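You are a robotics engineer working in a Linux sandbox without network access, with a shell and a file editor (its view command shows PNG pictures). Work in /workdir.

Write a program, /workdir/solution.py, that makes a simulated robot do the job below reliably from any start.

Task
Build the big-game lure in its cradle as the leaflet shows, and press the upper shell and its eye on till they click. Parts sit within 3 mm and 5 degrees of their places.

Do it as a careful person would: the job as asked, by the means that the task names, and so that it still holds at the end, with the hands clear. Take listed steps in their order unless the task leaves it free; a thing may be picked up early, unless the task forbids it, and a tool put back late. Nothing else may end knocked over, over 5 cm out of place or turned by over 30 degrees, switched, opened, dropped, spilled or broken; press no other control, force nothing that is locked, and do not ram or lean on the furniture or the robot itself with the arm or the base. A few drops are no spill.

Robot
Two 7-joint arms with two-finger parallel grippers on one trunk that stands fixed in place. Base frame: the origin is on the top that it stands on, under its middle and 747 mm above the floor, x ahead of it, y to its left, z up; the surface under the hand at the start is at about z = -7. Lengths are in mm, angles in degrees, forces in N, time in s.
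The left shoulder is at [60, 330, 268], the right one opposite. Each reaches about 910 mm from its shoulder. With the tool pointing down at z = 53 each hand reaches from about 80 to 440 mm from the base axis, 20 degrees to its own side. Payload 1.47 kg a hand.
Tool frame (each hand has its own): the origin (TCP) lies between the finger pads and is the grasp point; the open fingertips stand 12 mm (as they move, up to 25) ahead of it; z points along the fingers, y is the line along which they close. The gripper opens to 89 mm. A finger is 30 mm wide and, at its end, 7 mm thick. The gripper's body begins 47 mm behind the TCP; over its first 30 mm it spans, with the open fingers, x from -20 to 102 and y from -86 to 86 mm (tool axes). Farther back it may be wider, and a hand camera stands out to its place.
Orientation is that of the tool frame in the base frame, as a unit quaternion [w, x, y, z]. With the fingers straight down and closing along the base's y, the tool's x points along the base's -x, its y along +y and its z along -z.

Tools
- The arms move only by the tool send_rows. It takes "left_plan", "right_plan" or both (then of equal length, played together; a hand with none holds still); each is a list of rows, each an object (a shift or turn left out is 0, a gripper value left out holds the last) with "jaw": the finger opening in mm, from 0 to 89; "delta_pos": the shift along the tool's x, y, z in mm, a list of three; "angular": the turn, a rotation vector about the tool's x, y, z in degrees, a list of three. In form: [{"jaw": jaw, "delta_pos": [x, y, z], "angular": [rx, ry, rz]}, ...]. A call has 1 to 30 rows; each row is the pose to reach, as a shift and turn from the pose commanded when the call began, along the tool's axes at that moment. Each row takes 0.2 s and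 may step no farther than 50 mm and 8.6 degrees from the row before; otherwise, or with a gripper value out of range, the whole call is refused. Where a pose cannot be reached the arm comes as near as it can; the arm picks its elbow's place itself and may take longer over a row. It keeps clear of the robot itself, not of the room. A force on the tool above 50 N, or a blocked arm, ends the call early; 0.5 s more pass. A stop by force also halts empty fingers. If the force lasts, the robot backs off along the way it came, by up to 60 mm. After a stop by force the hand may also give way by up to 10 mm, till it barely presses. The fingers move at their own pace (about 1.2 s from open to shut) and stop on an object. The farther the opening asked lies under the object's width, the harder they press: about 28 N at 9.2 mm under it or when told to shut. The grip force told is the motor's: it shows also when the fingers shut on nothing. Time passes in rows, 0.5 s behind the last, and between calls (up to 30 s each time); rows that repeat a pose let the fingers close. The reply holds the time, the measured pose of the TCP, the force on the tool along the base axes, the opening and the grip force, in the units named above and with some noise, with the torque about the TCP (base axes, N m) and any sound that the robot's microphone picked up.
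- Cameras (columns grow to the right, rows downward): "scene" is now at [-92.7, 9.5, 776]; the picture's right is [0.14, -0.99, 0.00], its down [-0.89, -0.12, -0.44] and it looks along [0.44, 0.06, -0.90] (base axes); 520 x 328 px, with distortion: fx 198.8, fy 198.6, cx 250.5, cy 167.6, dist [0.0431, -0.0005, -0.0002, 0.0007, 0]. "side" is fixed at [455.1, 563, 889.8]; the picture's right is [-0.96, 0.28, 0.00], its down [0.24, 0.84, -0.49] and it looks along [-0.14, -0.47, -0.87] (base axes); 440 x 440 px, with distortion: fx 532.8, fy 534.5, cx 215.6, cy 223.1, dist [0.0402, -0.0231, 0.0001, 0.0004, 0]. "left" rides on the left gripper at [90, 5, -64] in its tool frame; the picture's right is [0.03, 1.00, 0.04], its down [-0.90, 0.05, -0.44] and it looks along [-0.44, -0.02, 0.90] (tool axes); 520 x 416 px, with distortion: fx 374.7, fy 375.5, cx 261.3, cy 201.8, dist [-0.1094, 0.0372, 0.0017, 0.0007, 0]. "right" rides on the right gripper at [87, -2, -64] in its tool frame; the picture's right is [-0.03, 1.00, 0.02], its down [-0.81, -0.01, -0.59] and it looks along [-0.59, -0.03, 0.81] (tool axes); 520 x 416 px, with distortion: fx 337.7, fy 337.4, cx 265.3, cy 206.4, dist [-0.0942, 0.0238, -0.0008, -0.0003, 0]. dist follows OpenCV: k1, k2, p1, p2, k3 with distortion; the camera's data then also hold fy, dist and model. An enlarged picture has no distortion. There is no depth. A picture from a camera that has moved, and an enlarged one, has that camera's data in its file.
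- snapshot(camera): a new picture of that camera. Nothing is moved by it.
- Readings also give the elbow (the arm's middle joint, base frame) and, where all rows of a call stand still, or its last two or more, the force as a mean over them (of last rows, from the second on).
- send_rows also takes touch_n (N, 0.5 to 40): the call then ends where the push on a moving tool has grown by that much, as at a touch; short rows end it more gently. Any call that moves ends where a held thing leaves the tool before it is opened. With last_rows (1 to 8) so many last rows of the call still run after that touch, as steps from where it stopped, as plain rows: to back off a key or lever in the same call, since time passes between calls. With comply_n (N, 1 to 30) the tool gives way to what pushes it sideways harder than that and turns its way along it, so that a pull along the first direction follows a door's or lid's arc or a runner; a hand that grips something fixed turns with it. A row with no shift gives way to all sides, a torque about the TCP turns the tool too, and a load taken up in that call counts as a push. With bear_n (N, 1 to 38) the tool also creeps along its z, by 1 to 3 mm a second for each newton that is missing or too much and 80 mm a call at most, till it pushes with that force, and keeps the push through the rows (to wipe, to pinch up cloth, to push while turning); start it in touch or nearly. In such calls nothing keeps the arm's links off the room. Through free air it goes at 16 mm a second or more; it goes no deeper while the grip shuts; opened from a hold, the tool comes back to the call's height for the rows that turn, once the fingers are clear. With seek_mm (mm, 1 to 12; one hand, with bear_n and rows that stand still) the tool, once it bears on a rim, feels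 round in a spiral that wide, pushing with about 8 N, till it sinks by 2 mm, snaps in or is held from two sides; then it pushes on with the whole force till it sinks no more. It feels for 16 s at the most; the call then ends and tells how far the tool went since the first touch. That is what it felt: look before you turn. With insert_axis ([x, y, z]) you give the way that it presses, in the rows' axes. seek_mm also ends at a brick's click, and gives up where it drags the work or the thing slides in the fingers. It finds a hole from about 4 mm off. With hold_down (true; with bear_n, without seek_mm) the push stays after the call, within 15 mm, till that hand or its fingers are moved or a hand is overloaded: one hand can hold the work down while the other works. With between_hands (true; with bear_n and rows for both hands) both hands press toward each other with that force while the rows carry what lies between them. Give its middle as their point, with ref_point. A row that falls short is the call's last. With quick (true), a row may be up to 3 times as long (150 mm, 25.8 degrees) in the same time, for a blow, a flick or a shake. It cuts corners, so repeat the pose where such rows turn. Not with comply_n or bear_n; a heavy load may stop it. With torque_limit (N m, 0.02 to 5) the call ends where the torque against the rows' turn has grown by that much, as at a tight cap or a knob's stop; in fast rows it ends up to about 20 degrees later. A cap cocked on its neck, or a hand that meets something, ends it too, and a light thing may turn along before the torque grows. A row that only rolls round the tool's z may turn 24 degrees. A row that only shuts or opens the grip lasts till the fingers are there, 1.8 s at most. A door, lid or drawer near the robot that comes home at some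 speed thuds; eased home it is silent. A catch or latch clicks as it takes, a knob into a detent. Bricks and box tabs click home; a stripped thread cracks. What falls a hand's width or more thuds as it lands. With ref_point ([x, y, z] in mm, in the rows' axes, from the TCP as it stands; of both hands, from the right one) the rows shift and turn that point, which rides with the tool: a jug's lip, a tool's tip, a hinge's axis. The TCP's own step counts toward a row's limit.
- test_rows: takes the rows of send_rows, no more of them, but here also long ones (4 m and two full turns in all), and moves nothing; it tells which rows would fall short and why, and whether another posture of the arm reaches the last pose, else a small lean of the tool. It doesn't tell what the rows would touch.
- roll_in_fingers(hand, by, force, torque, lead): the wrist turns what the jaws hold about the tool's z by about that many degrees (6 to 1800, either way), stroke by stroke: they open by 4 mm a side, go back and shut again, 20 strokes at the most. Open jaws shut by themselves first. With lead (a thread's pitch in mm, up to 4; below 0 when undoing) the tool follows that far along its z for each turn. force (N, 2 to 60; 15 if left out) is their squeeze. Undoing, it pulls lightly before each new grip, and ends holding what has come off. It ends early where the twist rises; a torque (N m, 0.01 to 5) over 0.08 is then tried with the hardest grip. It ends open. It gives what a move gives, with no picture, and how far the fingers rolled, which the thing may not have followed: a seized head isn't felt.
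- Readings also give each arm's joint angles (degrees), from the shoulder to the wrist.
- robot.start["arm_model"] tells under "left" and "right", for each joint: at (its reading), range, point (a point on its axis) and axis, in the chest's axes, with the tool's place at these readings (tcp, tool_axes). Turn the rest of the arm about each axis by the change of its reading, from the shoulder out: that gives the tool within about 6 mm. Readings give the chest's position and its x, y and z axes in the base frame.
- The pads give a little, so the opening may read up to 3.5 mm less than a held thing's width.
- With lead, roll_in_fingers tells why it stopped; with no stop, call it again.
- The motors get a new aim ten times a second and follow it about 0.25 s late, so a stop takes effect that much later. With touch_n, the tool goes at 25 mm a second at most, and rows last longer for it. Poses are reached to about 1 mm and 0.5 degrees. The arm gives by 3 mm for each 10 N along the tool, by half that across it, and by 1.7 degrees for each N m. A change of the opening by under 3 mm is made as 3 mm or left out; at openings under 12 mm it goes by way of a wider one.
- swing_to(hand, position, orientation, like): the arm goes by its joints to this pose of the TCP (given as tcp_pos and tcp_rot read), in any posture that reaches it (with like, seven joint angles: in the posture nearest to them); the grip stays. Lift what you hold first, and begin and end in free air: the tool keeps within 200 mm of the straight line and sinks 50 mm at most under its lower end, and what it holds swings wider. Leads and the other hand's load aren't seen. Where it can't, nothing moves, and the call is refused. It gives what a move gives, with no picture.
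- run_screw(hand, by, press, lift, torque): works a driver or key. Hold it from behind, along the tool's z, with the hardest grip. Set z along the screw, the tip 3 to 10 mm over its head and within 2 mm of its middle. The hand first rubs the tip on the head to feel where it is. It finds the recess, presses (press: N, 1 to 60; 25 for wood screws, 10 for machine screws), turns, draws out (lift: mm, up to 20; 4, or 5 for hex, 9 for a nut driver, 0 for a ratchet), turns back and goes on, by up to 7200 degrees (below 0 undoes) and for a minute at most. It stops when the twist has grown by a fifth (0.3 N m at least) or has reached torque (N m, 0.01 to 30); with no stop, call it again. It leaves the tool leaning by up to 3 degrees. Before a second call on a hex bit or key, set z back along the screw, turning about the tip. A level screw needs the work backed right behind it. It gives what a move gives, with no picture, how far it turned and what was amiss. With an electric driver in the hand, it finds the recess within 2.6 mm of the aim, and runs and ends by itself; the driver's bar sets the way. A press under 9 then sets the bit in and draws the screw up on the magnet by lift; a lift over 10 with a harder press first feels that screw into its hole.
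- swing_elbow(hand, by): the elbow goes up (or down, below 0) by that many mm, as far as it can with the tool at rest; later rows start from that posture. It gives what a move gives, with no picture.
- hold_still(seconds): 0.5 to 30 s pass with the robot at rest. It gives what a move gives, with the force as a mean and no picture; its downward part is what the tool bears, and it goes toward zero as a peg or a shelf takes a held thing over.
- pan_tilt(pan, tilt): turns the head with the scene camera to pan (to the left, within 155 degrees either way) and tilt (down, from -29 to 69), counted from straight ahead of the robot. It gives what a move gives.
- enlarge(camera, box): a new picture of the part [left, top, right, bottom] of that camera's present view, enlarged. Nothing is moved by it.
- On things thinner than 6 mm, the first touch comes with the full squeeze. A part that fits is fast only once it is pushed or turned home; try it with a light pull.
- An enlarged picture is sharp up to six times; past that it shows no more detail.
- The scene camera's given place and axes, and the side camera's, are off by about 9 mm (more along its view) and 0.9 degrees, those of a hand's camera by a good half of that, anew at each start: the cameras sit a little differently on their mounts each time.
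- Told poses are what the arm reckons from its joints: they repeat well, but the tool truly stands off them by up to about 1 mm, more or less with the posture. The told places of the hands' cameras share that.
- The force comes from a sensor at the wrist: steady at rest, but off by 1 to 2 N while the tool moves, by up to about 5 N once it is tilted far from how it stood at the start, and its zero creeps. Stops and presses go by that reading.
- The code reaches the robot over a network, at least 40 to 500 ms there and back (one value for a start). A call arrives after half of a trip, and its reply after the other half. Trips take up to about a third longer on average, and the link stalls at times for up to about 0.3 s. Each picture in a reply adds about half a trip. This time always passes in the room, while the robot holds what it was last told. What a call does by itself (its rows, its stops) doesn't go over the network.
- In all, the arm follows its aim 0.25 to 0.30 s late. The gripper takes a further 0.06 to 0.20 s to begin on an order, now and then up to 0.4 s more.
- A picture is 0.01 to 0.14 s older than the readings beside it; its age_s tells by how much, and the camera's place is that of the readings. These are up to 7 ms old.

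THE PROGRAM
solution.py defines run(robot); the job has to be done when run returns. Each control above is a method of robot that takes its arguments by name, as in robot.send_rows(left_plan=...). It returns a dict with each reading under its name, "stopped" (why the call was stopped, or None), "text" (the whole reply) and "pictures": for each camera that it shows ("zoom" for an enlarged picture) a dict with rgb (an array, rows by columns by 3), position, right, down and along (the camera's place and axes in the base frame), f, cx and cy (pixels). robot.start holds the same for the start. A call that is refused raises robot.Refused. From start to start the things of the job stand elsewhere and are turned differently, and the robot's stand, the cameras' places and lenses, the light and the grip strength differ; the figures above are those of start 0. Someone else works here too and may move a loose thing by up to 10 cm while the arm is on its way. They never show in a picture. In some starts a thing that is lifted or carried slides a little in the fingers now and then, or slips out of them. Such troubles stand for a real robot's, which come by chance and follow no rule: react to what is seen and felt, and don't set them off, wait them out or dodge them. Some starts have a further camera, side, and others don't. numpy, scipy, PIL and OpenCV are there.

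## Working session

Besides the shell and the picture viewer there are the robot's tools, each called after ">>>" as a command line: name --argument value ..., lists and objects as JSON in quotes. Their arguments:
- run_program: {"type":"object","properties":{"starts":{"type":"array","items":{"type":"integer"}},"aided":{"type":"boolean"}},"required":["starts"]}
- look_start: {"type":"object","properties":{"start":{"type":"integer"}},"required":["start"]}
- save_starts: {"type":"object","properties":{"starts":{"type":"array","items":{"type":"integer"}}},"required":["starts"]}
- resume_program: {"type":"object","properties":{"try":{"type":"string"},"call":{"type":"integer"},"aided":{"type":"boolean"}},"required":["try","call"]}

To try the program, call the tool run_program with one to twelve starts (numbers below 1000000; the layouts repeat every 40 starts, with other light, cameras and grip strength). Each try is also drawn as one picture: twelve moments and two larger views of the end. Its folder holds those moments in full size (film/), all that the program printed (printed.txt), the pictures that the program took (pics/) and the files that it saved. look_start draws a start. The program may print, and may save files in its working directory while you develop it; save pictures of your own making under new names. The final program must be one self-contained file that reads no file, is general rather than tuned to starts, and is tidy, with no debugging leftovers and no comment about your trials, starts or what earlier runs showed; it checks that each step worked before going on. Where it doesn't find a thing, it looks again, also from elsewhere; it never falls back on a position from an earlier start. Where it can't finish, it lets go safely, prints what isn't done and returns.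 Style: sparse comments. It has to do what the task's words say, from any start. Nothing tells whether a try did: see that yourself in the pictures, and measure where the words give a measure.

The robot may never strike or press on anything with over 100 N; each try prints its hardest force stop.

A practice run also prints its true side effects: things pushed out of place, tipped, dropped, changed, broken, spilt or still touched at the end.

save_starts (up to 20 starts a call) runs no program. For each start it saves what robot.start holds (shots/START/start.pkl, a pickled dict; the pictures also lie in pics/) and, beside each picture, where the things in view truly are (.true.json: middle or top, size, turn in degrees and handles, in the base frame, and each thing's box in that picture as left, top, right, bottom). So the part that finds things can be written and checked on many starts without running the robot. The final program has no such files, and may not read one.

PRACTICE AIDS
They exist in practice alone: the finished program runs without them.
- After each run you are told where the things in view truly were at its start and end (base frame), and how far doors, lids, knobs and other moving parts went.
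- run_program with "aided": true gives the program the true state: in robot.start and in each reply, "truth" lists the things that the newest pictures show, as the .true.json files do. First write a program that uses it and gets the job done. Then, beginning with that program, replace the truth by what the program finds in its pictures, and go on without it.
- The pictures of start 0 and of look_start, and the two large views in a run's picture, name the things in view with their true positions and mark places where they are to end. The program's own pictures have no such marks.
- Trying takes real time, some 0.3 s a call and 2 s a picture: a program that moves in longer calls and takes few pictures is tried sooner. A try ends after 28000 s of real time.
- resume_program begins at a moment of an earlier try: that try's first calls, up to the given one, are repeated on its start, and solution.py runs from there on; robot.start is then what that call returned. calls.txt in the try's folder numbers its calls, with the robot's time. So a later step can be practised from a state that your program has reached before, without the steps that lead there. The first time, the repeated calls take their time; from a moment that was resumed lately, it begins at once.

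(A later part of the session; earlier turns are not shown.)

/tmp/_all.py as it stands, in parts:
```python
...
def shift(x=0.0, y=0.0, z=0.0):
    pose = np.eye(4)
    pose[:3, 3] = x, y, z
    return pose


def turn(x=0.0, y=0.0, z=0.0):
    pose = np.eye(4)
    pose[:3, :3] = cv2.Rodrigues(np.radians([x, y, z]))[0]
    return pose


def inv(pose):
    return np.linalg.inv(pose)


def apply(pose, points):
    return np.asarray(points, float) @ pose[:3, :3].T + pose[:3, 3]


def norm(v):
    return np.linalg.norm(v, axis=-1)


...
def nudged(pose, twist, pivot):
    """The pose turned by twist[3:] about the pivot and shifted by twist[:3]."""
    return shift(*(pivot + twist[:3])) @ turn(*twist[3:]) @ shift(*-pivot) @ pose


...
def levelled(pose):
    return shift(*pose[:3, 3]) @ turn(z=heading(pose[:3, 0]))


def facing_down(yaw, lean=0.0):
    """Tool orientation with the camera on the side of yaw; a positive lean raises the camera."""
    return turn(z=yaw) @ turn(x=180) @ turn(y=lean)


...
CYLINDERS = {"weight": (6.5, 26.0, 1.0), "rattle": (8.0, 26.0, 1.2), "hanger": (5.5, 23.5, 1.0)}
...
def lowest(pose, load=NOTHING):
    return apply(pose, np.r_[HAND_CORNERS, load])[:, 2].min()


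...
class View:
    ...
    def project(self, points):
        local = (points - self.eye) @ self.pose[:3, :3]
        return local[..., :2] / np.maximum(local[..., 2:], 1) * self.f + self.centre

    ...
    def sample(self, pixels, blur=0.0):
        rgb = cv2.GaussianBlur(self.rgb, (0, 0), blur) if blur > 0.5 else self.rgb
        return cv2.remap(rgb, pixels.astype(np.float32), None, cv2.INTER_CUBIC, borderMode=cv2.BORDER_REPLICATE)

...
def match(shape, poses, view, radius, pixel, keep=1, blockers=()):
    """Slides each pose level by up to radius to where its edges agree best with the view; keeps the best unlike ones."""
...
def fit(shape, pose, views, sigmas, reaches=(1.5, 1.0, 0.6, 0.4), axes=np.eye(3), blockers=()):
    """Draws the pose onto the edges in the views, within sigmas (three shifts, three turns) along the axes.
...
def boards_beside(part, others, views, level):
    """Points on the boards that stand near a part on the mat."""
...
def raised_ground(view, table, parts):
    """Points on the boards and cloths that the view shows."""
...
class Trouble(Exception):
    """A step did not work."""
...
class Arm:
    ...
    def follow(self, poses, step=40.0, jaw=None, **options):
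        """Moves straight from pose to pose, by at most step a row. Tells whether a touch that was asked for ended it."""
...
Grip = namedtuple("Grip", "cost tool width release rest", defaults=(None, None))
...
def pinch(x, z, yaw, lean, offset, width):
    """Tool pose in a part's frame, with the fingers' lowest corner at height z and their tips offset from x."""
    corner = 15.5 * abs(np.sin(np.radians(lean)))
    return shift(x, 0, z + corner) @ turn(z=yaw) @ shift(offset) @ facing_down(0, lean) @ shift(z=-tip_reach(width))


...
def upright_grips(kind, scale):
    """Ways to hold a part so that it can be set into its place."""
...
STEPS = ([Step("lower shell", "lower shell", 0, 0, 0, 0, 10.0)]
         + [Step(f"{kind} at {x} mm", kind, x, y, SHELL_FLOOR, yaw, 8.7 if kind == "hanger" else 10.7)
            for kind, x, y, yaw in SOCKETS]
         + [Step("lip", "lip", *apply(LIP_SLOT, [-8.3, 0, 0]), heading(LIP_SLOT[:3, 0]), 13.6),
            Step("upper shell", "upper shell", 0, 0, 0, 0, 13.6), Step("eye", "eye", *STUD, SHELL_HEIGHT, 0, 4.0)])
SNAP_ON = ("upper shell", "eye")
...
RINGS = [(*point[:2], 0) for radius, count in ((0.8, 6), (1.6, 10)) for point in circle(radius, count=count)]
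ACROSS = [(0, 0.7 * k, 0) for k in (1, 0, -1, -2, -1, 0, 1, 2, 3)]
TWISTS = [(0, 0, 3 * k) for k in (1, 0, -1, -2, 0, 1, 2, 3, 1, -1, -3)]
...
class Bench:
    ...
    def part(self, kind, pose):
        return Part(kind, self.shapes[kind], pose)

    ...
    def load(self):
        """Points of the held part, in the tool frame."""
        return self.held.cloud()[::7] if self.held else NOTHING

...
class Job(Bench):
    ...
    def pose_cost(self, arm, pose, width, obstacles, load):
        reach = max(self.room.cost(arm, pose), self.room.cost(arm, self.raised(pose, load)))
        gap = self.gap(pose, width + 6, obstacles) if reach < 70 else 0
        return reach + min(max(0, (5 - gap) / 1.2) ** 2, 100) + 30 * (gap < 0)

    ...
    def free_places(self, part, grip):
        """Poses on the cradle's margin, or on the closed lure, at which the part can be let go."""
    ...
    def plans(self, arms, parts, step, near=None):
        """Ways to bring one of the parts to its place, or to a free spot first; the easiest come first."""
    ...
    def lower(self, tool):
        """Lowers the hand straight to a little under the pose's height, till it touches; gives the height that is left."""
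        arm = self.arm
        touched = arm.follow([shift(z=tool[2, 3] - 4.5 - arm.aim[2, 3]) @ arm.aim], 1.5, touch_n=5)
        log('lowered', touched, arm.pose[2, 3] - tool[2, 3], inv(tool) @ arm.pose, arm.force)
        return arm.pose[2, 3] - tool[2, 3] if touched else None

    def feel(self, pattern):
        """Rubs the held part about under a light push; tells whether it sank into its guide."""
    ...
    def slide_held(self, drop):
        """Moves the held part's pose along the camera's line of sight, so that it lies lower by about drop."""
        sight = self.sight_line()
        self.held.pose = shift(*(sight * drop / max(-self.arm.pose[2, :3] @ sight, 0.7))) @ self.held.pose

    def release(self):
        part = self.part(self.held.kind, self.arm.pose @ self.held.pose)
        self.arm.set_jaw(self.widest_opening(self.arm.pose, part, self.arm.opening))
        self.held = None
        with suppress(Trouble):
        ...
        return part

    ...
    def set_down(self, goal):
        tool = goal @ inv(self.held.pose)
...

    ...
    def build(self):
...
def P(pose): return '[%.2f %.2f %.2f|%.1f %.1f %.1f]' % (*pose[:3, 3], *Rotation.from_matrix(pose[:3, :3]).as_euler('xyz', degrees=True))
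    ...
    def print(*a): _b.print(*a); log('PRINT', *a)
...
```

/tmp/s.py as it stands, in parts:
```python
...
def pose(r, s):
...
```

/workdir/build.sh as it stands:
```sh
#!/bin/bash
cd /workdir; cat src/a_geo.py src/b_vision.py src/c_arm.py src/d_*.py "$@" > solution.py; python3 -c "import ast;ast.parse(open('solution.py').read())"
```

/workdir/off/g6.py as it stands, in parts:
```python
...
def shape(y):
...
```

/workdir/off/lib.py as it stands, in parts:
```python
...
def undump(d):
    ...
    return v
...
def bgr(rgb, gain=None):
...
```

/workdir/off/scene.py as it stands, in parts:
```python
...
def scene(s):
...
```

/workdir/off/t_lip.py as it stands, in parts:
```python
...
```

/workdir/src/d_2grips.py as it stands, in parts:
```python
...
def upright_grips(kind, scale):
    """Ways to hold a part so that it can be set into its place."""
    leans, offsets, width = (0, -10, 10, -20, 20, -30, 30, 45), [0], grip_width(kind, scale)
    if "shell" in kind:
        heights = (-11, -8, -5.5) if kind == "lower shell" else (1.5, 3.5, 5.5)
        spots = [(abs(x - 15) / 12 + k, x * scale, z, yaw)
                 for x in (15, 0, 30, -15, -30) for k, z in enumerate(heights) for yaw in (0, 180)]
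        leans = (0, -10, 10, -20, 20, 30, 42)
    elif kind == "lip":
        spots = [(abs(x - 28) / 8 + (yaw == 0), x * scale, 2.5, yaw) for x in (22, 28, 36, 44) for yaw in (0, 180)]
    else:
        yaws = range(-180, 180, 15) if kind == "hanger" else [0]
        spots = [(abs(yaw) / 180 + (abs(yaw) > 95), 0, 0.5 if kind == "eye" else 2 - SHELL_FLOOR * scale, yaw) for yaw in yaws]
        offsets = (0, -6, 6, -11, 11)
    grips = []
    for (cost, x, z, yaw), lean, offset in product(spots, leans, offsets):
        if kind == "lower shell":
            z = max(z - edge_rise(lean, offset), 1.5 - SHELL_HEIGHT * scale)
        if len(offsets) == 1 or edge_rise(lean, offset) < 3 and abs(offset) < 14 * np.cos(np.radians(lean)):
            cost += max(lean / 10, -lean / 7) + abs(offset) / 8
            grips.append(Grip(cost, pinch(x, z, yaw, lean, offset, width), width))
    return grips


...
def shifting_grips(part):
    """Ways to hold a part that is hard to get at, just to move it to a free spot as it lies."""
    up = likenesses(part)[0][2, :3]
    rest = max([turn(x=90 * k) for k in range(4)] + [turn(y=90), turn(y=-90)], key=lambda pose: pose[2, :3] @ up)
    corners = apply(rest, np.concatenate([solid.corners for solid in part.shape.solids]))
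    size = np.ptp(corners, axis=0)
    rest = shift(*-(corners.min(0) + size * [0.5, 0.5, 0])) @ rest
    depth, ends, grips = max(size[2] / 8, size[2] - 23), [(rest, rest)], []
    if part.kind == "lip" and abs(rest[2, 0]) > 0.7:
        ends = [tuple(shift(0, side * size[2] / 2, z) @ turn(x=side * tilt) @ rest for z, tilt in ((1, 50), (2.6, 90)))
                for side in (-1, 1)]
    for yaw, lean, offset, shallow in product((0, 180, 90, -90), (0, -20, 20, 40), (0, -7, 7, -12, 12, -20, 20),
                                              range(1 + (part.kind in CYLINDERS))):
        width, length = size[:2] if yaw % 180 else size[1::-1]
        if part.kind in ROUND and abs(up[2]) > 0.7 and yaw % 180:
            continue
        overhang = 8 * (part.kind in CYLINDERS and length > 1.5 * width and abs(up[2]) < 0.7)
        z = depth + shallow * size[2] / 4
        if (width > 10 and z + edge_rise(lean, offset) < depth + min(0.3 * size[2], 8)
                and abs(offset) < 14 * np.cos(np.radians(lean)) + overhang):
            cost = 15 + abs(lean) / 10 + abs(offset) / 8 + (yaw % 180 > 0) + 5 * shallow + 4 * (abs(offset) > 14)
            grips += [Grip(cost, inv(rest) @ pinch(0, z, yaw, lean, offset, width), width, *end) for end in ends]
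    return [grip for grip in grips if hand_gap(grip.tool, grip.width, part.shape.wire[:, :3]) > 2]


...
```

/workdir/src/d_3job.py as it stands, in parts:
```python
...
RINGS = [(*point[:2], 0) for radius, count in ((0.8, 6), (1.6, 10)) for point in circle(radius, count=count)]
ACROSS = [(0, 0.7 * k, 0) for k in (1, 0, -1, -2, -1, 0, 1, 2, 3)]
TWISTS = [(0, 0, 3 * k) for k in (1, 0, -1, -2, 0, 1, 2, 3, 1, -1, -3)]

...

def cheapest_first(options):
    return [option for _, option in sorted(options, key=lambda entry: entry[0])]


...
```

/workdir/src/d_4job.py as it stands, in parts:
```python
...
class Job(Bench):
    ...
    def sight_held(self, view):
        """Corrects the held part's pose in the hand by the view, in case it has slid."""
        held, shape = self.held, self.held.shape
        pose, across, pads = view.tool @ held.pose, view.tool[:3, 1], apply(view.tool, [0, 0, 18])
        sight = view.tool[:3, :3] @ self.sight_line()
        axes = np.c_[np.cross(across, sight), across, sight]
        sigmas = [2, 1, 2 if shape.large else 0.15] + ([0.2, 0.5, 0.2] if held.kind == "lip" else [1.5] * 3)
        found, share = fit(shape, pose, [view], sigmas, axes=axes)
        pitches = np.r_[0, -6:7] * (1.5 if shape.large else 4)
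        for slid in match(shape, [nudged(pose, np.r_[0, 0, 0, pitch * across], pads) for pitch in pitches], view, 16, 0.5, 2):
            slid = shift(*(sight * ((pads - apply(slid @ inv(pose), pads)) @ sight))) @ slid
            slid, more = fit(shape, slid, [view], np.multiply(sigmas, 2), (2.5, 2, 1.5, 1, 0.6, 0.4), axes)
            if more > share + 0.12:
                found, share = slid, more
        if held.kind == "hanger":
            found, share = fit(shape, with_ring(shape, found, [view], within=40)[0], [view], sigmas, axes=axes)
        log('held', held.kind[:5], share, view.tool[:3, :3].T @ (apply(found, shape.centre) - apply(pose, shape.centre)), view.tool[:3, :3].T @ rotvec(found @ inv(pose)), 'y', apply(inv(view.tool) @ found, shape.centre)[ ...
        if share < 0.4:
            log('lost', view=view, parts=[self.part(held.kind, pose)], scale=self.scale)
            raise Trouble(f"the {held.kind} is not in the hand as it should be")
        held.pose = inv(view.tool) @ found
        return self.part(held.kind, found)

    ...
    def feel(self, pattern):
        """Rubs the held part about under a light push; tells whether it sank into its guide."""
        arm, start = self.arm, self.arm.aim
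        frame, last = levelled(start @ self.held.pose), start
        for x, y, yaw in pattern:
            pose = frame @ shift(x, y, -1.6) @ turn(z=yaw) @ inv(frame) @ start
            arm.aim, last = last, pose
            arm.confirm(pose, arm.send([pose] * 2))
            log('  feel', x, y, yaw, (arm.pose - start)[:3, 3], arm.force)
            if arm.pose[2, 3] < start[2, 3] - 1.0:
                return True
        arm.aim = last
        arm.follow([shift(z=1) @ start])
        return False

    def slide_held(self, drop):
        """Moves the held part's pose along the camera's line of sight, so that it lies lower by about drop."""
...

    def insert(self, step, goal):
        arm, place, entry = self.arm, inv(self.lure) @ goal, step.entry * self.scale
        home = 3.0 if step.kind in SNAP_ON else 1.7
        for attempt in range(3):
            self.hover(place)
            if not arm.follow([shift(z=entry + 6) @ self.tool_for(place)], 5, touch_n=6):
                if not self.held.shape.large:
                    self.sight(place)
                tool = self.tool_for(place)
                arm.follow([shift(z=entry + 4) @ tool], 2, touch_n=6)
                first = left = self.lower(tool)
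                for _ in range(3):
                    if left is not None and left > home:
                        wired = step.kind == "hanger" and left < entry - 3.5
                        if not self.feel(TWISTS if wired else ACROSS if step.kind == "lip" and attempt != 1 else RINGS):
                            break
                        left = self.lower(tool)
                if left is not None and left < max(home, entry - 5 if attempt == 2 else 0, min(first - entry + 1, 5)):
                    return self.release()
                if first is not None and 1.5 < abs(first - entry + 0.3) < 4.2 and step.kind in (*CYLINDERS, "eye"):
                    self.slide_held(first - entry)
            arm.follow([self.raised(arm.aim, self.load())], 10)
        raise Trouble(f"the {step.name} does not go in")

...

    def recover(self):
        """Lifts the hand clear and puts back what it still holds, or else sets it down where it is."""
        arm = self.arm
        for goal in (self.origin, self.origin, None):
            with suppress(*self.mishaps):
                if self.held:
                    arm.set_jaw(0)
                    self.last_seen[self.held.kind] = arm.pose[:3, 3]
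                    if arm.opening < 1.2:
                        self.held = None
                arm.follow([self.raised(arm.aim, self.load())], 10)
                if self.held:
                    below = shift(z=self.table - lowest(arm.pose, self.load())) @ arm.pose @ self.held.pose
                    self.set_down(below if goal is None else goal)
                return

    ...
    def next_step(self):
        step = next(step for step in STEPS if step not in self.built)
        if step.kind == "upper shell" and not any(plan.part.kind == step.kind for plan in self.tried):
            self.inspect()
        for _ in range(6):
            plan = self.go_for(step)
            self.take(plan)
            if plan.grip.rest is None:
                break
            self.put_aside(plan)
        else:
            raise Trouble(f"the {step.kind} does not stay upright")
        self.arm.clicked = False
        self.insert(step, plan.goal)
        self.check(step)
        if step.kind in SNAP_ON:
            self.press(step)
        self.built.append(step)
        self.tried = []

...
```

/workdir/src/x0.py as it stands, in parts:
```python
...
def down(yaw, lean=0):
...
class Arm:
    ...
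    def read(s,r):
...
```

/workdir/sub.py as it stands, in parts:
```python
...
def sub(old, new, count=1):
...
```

```bash
cd /workdir && awk '$1>=972 && $1<=1130' runs/023_start179/log.txt | grep -v "feel\|plan\|examine" | cut -c1-190 | head -40; python3 off/t_crop.py 023_start179,103,126,-260 023_start179,104,126,-260 023_start179,106,126,-260 023_start179,109,126,-260; cat off/t_crop.py
```

```text
972 PRINT Trying again: the lip does not go in.
977 swung [ 52. -90.   0. 185.  -1.  84.  44.] [  94. -108.  -45.  181.  -46.  107.   86.]
981 swung [ 52. -90.   0. 185.  -1.  84.  44.] [  94. -108.  -45.  181.  -46.  107.   86.]
986 swung [ 52. -89.   0. 185.  -1.  83.  44.] [  92. -105.  -44.  181.  -45.  104.   85.]
990   view 87 survey [ 144.9 -225. ] 20
990 loose [('eye', 230, -559, 10), ('upp', 193, 136, 12)]
1000   view 88 survey [ 144.9 -225. ] 70
1000 loose [('eye', 235, -560, 11), ('upp', 193, 136, 12)]
1012   view 89 survey [ 261.37 -460.58] 35
1012 loose [('eye', 231, -558, 10), ('upp', 193, 136, 12)]
1023   view 90 survey [ 144.9 -225. ] -100
1023 loose [('eye', 231, -558, 10), ('upp', 193, 136, 12)]
1037   view 91 survey [ 261.37 -460.58] 40
1037 loose [('eye', 231, -559, 10), ('upp', 193, 136, 12)]
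1047   view 92 survey [ 261.37 -460.58] -75
1047 loose [('eye', 232, -554, 11), ('upp', 193, 136, 12)]
1055   view 93 survey [ 251.37 -185.58] 0
1055 loose [('eye', 232, -554, 11), ('upp', 193, 136, 12)]
1066   view 94 survey [ 351.37 -565.58] 20
1066 loose [('eye', 232, -554, 11), ('upp', 193, 136, 12)]
1084   view 95 survey [ 181.37 -585.58] -20
1084 loose [('eye', 230, -554, 8), ('lip', 152, -552, 19), ('upp', 193, 136, 12)]
1114 PRINT Trying again: the lip is not where it was.
1128   view 98 survey [ 154.9 -554.7] 35
1128 loose [('eye', 232, -557, 10), ('lipL', 24, -529, -2), ('upp', 193, 136, 12)]
exec(open('/workdir/off/lib.py').read())
ims = []
for a in sys.argv[1:]:
    run, i, *xy = a.split(','); d = pickle.load(open(f'/workdir/runs/{run}/dump.pkl', 'rb'))[int(i)]; v = undump(d); im = bgr(v.rgb)
    if xy:
        p = np.array([*map(float, xy), 5]); r = int(75 / v.pixel_size(p)); im = cv2.getRectSubPix(im, (2 * r, int(1.6 * r)), tuple(v.project(p)))
    im = cv2.resize(im, (400, 320), interpolation=cv2.INTER_AREA); cv2.putText(im, a[9:], (4, 16), 0, 0.5, (0, 255, 255), 1); ims.append(im)
while len(ims) % 4 and len(ims) > 4: ims.append(0 * ims[0])
cv2.imwrite('/workdir/v/show.png', np.vstack([np.hstack(ims[i:i + 4]) for i in range(0, len(ims), 4)]))
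```

View /workdir/v/show.png

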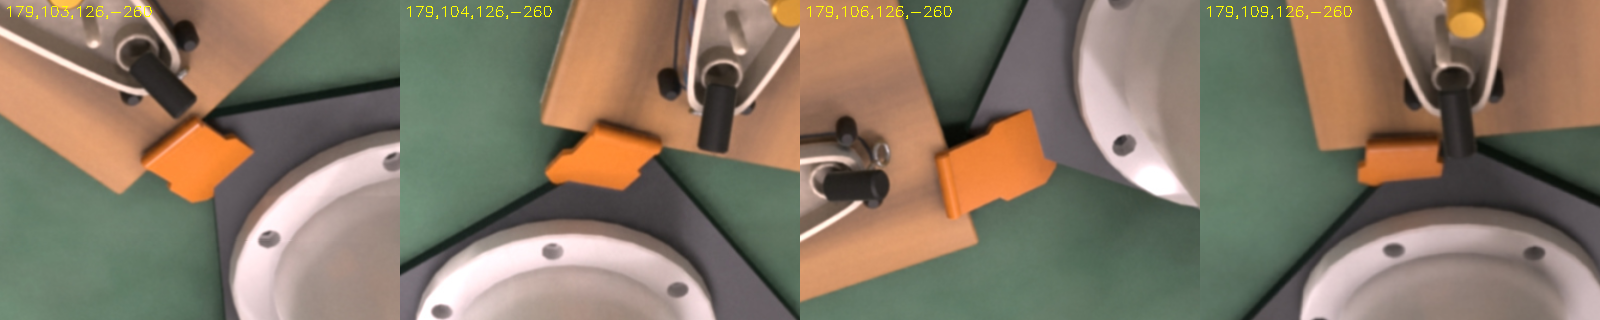

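```bash
cd /workdir && python3 - <<'E'
import pickle
m,c,calls=pickle.load(open('runs/023_start179/calls.pkl','rb'))
for k in calls:
    t=k['before'].get('t',0)
    if 971<t<988:
        a=k.get('after',{})
        print(t,k['name'],{x:y for x,y in k['args'].items() if 'plan' not in x and x not in('orientation',)} if k['name']!='swing_to' else [round(x) for x in k['args']['position']], len(k['args'].get('right_plan',[])), a.get('right_tcp_pos'), a.get('stopped'), k.get('refused','')[:150], a.get('text','')[:260] if k['name']=='test_rows' else '')
E
```

```text
972.2 send_rows {} 1 [332.5, -156.0, 122.3] None  
973.0 send_rows {} 2 [332.5, -155.9, 122.3] None  
974.0 test_rows {} 3 None None  every row is in reach
974.0 swing_to [145, -226, 120] 0 [144.5, -225.7, 119.6] None  
977.0 send_rows {'touch_n': 6} 14 [145.0, -224.5, 109.4] None  
978.4 send_rows {} 1 [145.0, -224.6, 109.4] None  
979.2 send_rows {} 3 [145.0, -224.8, 120.3] None  
980.4 test_rows {} 1 None None  every row is in reach
980.4 swing_to [145, -226, 120] 0 [144.7, -225.9, 119.3] None  
981.4 send_rows {'touch_n': 6} 14 [144.9, -224.9, 109.8] None  
982.8 send_rows {} 1 [144.9, -225.0, 109.8] None  
983.7 send_rows {} 3 [145.5, -224.3, 119.6] None  
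984.9 test_rows {} 1 None None  every row is in reach
984.9 swing_to [146, -224, 120] 0 [145.5, -224.0, 119.6] None  
985.9 send_rows {'touch_n': 6} 19 [146.7, -223.3, 105.5] None  
987.5 test_rows {} 3 None None  every row is in reach
987.5 swing_to [262, -177, 253] 0 [261.7, -177.1, 252.7] None  
```

```bash
cd /workdir && cat off/t_32.py; cat sub.py; cat off/lib.py | head -40
```

```text
exec(open('/workdir/off/scene.py').read())
D = load('021_start11'); sh = make_shapes(D[33]['scale'])['weight']
for a, b in ((26, 27), (33, 34)):
    t = time.time(); pose, share = relocate(Part('weight', sh, D[b]['parts'][0][1]), [undump(D[a]), undump(D[b])], []); print(share, apply(pose, sh.centre), time.time() - t)
D = load('021_start5'); sh = make_shapes(D[41]['scale'])['rattle']; j = scene(5); vs = [undump(D[41]), undump(D[42])]
for v in vs: v.blockers.append(j.slab())
pose, share = relocate(Part('rattle', sh, D[42]['parts'][0][1]), vs, []); print(share, apply(pose, sh.centre))
for run, s, i in (('021_start32', 32, 29), ('021_start34', 34, 23)):
    D = load(run); j = scene(s); d = D[i]; v = undump(d); j.built = STEPS[:3]; j.arm = j.right
    print('table', j.table, d['table']); v.blockers.append(j.slab())
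    dz = d['table'] - j.table; j.table += dz; j.cradle = d['parts'][0][1]; j.lure = d['parts'][1][1]; j.ground[:, 2] += dz
    t = time.time(); f = find_fittings({k: j.shapes[k] for k in ('weight','rattle','hanger','lip','eye')}, v, j.table, j.level_at, j.fixed_parts(), ['weight'])
    print([(p.kind, p.centre.round(), round(m, 2)) for p, m in f.items()], time.time() - t)
    j.loose = list(f); ws = [p for p in f if p.kind == 'weight']
    t = time.time()
    for pl in islice(j.plans(j.arms, ws, STEPS[3]), 3): print(pl.cost, P(pl.part.pose), P(pl.tool), P(pl.grip.tool), time.time() - t)
import glob
def sub(old, new, count=1):
    hits=[p for p in sorted(glob.glob('/workdir/src/[a-d]_*.py'))+['/workdir/src/dev.py'] if old in open(p).read()]
    assert len(hits)==1, (hits, old)
    s=open(hits[0]).read(); assert count!=1 or s.count(old)==1, ('many', old); open(hits[0],'w').write(s.replace(old,new))
import sys, pickle, json, glob, time
sys.path.insert(0, '/workdir')
import numpy as np, cv2
from mont import mont
src = ''.join(open(f).read() for f in ['/workdir/src/a_geo.py', '/workdir/src/b_vision.py', '/workdir/src/c_arm.py'] + sorted(glob.glob('/workdir/src/d_*.py')) + ['/workdir/src/dev.py'])
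OFFLINE = True
open('/tmp/_all.py', 'w').write(src)
exec(compile(src, '/tmp/_all.py', 'exec'))
np.set_printoptions(suppress=True, precision=2, linewidth=200)
def undump(d):
    v = View.__new__(View); v.__dict__.update(d['state']); v.rgb = np.ascontiguousarray((d['rgb'] if 'rgb' in d else cv2.imdecode(d['jpg'], 1)[..., ::-1]).astype(np.float32))
    v.blockers = [(Solid(c), p) for c, p in d['blockers']]
    return v
def load(run):
    return pickle.load(open(glob.glob(f'/workdir/runs/{run}*/dump.pkl')[0], 'rb'))
def bgr(rgb, gain=None):
    if gain is None: gain = 1.0
    return np.ascontiguousarray(np.clip(rgb[..., ::-1] * gain, 0, 255).astype(np.uint8))
def draw(im, view, shape, pose, colour=(0, 0, 255), k=1):
    rows = shape.seen_marks(pose, view)
    for p in view.project(apply(pose, rows[:, :3])):
        cv2.circle(im, tuple(np.round((p * k + (k - 1) / 2) * 16).astype(int)), 10, colour, -1, cv2.LINE_AA, 4)
def truth(start):
    return json.load(open(f'/workdir/shots/{start % 40}/pics/000_scene.true.json'))
```

```bash
cd /workdir && cat > off/t_strip.py <<'E'
exec(open('/workdir/off/lib.py').read())
import os
if not os.path.exists('/tmp/lipviews.pkl'):
    out = []
    for f in sorted(glob.glob('/workdir/runs/0*_start*/dump.pkl')):
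        run = f.split('/')[-2]
        if run < '017': continue
        try: D = pickle.load(open(f, 'rb'))
        except Exception: continue
        out += [(run, i, d) for i, d in enumerate(D) if d['tag'] == 'work' and d['parts'][-1][0] == 'lip' and d['parts'][0][0] == 'lower shell' and abs(apply(inv(d['state']['tool']) @ d['parts'][-1][1], [30, 0, 0])[2]) < 55]
    pickle.dump(out, open('/tmp/lipviews.pkl', 'wb'))
V = pickle.load(open('/tmp/lipviews.pkl', 'rb'))
RIM = np.array([(x, 0, s * z) for s in (1, -1) for x, z in [(-2.65, 13.6), (21.5, 13.6), (24.8, 16.7), (43.5, 16.7), (49.3, 12.2), (52.7, 4)]])
if __name__ == '__main__' and len(sys.argv) > 1:
    ims = []
    for run, i, d in V[::2]:
        v = undump(d); pose = d['parts'][-1][1]; s = d['scale']; eye = apply(inv(pose), v.eye)
        ang = np.degrees(np.arctan2(eye[2] - RIM[:, 2] * s, np.abs(RIM[:, 0] * s - eye[0]))); sg = np.sign(30 - eye[0])
        a = np.linspace(ang.max() + 4, ang.min() - 4, 500); r = norm(eye - [30, 0, 8]) - 12
        pts = np.stack(np.broadcast_arrays((eye[0] + sg * r * np.cos(np.radians(a)))[:, None], np.linspace(-3, 3, 28)[None], (eye[2] - r * np.sin(np.radians(a)))[:, None]), -1)
        im = np.pad(bgr(v.sample(v.project(apply(pose, pts.reshape(-1, 3))).reshape(500, 28, 2))), ((0, 0), (0, 10), (0, 0)), constant_values=255)
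        for k, b in enumerate(ang): y = int(np.interp(-b, -a, range(500))); cv2.line(im, (28, y), (34, y), (255, 0, 0) if k < 6 else (0, 0, 255))
        ims.append(im)
    print(len(V), [(r[1:3] + '/' + r[9:], i) for r, i, d in V[::2]])
    cv2.imwrite('/workdir/v/show.png', np.hstack(ims))
E
python3 off/t_strip.py 1
```

```text
70 [('17/12', 58), ('17/26', 58), ('17/3', 58), ('17/3', 60), ('19/0', 60), ('19/2', 62), ('19/25', 73), ('19/28', 58), ('19/31', 60), ('19/33', 72), ('20/14', 38), ('20/18', 37), ('20/36', 28), ('21/1', 84), ('21/19', 80), ('21/5', 122), ('21/5', 124), ('22/107', 92), ('22/123', 105), ('22/144', 80), ('22/158', 112), ('23/127', 96), ('23/127', 98), ('23/164', 81), ('23/179', 81), ('23/179', 83), ('23/179', 85), ('23/202', 81), ('23/202', 83), ('23/202', 85), ('23/202', 92), ('23/202', 94), ('23/202', 104), ('23/215', 125), ('23/229', 94)]
```

View /workdir/v/show.png

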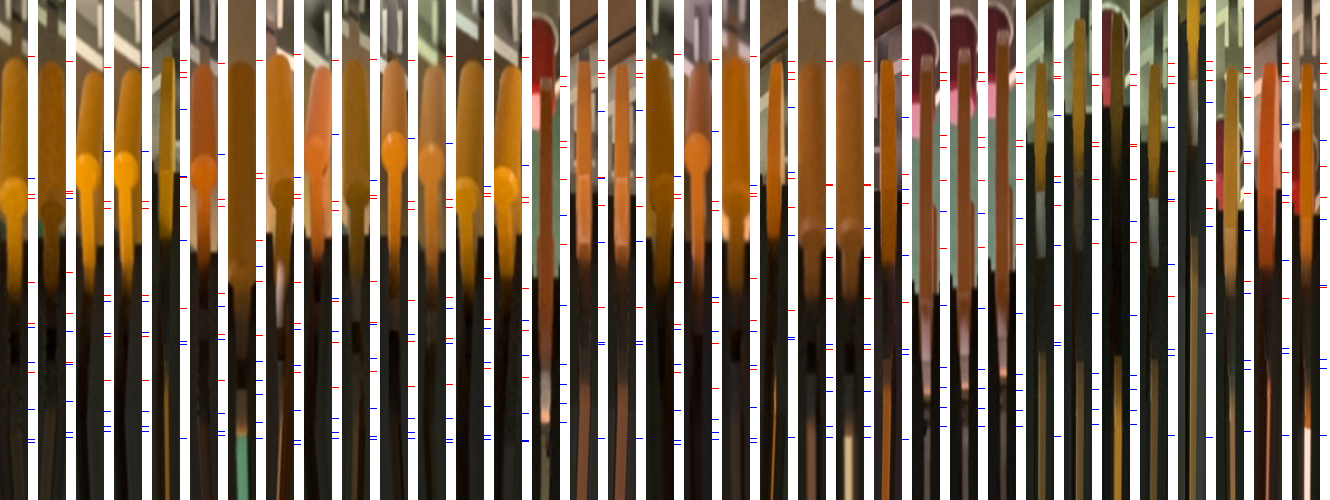

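```bash
cd /workdir && PYTHONPATH=. python3 - <<'E'
from sub import sub
sub('''ACROSS = [(0, 0.7 * k, 0) for k in (1, 0, -1, -2, -1, 0, 1, 2, 3)]
''','''ACROSS = [(max(0, 0.3 * k - 4), 2.3 * np.sin(0.35 * k), 0) for k in range(1, 31)]
ALONG = [(x, 0.4 * (-1) ** x, 0) for x in (-1, -2, -1, 0, 1, 2, 3, 1, -1, -2, -3, -4, -5)]
''')
sub('''def cheapest_first(options):''','''def rubs_for(kind, depth):
    """The patterns for a part that rests so far under the mouth of its guide."""
    if kind == "lip":
        return [ALONG, ACROSS] if depth > 1.8 else [ACROSS, ALONG]
    return [TWISTS if kind == "hanger" and depth > 3.5 else RINGS]


def cheapest_first(options):''')
sub('''        arm, start = self.arm, self.arm.aim
        frame, last = levelled(start @ self.held.pose), start
''','''        arm, start, force = self.arm, self.arm.aim, self.arm.force
        frame, last = levelled(start @ self.held.pose), start
''')
sub('''                return True
        arm.aim = last
        arm.follow([shift(z=1) @ start])
''','''                return True
            if norm((arm.force - force)[:2]) > 11:
                break
        arm.aim = last
        arm.follow([start])
''')
sub('''                first = left = self.lower(tool)
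                for _ in range(3):
                    if left is not None and left > home:
                        wired = step.kind == "hanger" and left < entry - 3.5
                        if not self.feel(TWISTS if wired else ACROSS if step.kind == "lip" and attempt != 1 else RINGS):
                            break
                        left = self.lower(tool)
                if left is not None and left < max(home, entry - 5 if attempt == 2 else 0, min(first - entry + 1, 5)):
                    return self.release()
                if first is not None and 1.5 < abs(first - entry + 0.3) < 4.2 and step.kind in (*CYLINDERS, "eye"):
                    self.slide_held(first - entry)
''','''                if self.ease_in(tool, entry, attempt == 2):
                    return self.release()
''')
sub('''    def insert(self, step, goal):
        arm, place, entry = self.arm, inv(self.lure) @ goal, step.entry * self.scale
        home = 3.0 if step.kind in SNAP_ON else 1.7
''','''    def ease_in(self, tool, entry, lenient):
        """Lowers the held part, feeling for its guide; tells whether it went down to its place."""
        kind, first = self.held.kind, self.lower(tool)
        if first is None:
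            return False
        left, home = first, max(3.0 if kind in SNAP_ON else 1.7, min(first - 8, 7) * (kind == "lip"))
        for _ in range(5):
            if left < home or not any(self.feel(pattern) for pattern in rubs_for(kind, entry - left)):
                break
            left = self.lower(tool)
            if left is None:
                break
        if left is not None and left < max(home, (entry - 5) * lenient, min(first - entry + 1, 5)):
            return True
        if 1.5 < abs(first - entry + 0.3) < 4.2 and kind in (*CYLINDERS, "eye"):
            self.slide_held(first - entry)
        return False

    def insert(self, step, goal):
        arm, place, entry = self.arm, inv(self.lure) @ goal, step.entry * self.scale
''')
sub('''        found, share = fit(shape, pose, [view], sigmas, axes=axes)
        pitches = np.r_[0, -6:7] * (1.5 if shape.large else 4)
        for slid in match(shape, [nudged(pose, np.r_[0, 0, 0, pitch * across], pads) for pitch in pitches], view, 16, 0.5, 2):
''','''        pitches = np.r_[0, -6:7] * (1.5 if shape.large else 4)
        slides = match(shape, [nudged(pose, np.r_[0, 0, 0, pitch * across], pads) for pitch in pitches], view, 16, 0.5, 2)
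        if held.kind == "lip" and abs(held.pose[1, 1]) > 0.7 and held.pose[0, 0] > 0:
            # seen edge on from the blade's end, the lip shows only its sideways place
            sigmas, slides = [0.05, 1, 0.05, 0.2, 0.05, 0.2], []
        found, share = fit(shape, pose, [view], sigmas, axes=axes)
        for slid in slides:
''')
sub('''spots = [(abs(x - 28) / 8 + (yaw == 0), x''','''spots = [(abs(x - 26) / 8 + 5 * (yaw == 0), x''')
sub('''    def recover(self):
        """Lifts the hand clear and puts back what it still holds, or else sets it down where it is."""
        arm = self.arm
        for goal in (self.origin, self.origin, None):
''','''    def places_back(self):
        """Where the held part may go: where it came from, to the easiest free spots, or straight down."""
        arm, held = self.arm, self.held
        points = apply(self.origin, held.shape.cloud)
        rest = shift(*-points.mean(0)[:2], -points[:, 2].min()) @ self.origin
        grip, obstacles = Grip(0, inv(held.pose), arm.opening, rest, rest), self.obstacles(held)
        spots = cheapest_first((self.pose_cost(arm, spot @ grip.tool, grip.width, obstacles, self.load()), spot)
                               for spot in self.free_places(held, grip))
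        below = shift(z=self.table - lowest(arm.pose, self.load())) @ arm.pose @ held.pose
        return ([self.origin] + spots[:6:5] + [self.origin] * 2)[:3] + [below]

    def recover(self):
        """Lifts the hand clear and sets down what it still holds."""
        arm = self.arm
        for attempt in range(4):
''')
sub('''                    below = shift(z=self.table - lowest(arm.pose, self.load())) @ arm.pose @ self.held.pose
                    self.set_down(below if goal is None else goal)
''','''                    self.set_down(self.places_back()[attempt])
''')
sub('''        step = next(step for step in STEPS if step not in self.built)
        if step.kind == "upper shell"''','''        if self.held:
            raise Trouble(f"the {self.held.kind} is still in the hand")
        step = next(step for step in STEPS if step not in self.built)
        if step.kind == "upper shell"''')
sub('''            grips += [Grip(cost, inv(rest) @ pinch(0, z, yaw, lean, offset, width), width, *end) for end in ends]
''','''            for skew, end in product((0, -15, 15) if part.kind in CYLINDERS and width > 1.5 * length else [0], ends):
                span = width + abs(skew) / 12
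                grips.append(Grip(cost + abs(skew) / 3, inv(rest) @ pinch(0, z, yaw + skew, lean, offset, span), span, *end))
''')
E
cat > off/t_185.py <<'E'
exec(open('/workdir/off/scene.py').read())
D = load('023_start185'); j = scene(25); d = D[31]; j.built = STEPS[:3]; j.arm = j.right; v = undump(d)
j.table = d['table']; j.cradle = d['parts'][0][1]; j.lure = d['parts'][1][1]
w = j.part(*D[30]['parts'][0]); j.loose = [w] + [j.part(*p) for p in D[30]['parts'][1:] if p[0] in ('rattle',)]
j.ground = raised_ground(v, j.table, j.loose); j.bumps = boards_beside(w, j.loose[1:], [undump(D[29]), undump(D[30])], j.table + 9)
t = time.time()
for pl in islice(j.plans(j.arms, [w], STEPS[3]), 3): print(pl.cost, P(pl.part.pose), P(pl.tool), P(pl.grip.tool), time.time() - t)
for g in upright_grips('lip', 1)[:16:8]: print(g.cost, P(g.tool), inv(g.tool)[0, 0])
j.held = j.part('lip', inv(g.tool)); j.origin = shift(300, -500, 20) @ turn(y=-7); j.arm.pose = shift(300, -200, 120) @ facing_down(0)
print([P(p) for p in j.places_back()])
j.held = j.part('upper shell', inv(upright_grips('upper shell', 1)[0].tool)); j.origin = shift(300, 100, 0)
print([P(p) for p in j.places_back()])
E
python3 off/t_185.py
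```

```text
46.80026950005361 [247.07 -395.72 -2.52|-89.6 1.0 100.0] [233.21 -401.64 20.89|-179.6 20.1 85.1] [-23.31 3.42 14.83|-84.8 14.1 -69.4] 17.77897596359253
46.80026950005397 [247.07 -395.72 -2.52|-89.6 1.0 100.0] [233.21 -401.64 20.89|-179.6 20.1 85.1] [-23.31 -3.42 13.00|95.2 -14.1 69.4] 17.779140949249268
47.9551989207736 [247.07 -395.72 -2.52|-89.6 1.0 100.0] [232.45 -410.06 17.10|179.6 -0.1 -95.0] [-19.50 -11.59 10.81|-90.0 15.0 -90.0] 17.873439073562622
5.5 [22.00 0.00 26.97|180.0 0.0 0.0] 1.0
0.5 [22.00 -0.00 26.97|180.0 0.0 180.0] -1.0
['[300.00 -500.00 20.00|0.0 -7.0 0.0]', '[234.03 -102.47 27.71|0.0 -7.0 -127.3]', '[320.91 -110.57 27.71|0.0 -7.0 -97.3]', '[322.00 -200.00 8.85|0.0 0.0 -180.0]']
['[300.00 100.00 0.00|0.0 0.0 0.0]', '[300.00 100.00 0.00|0.0 0.0 0.0]', '[300.00 100.00 0.00|0.0 0.0 0.0]', '[285.00 -200.00 -7.23|0.0 0.0 0.0]']
```

```bash
cd /workdir && ./build.sh src/dev.py && cp -r src bak/src_024
```

```text
(no output)
```

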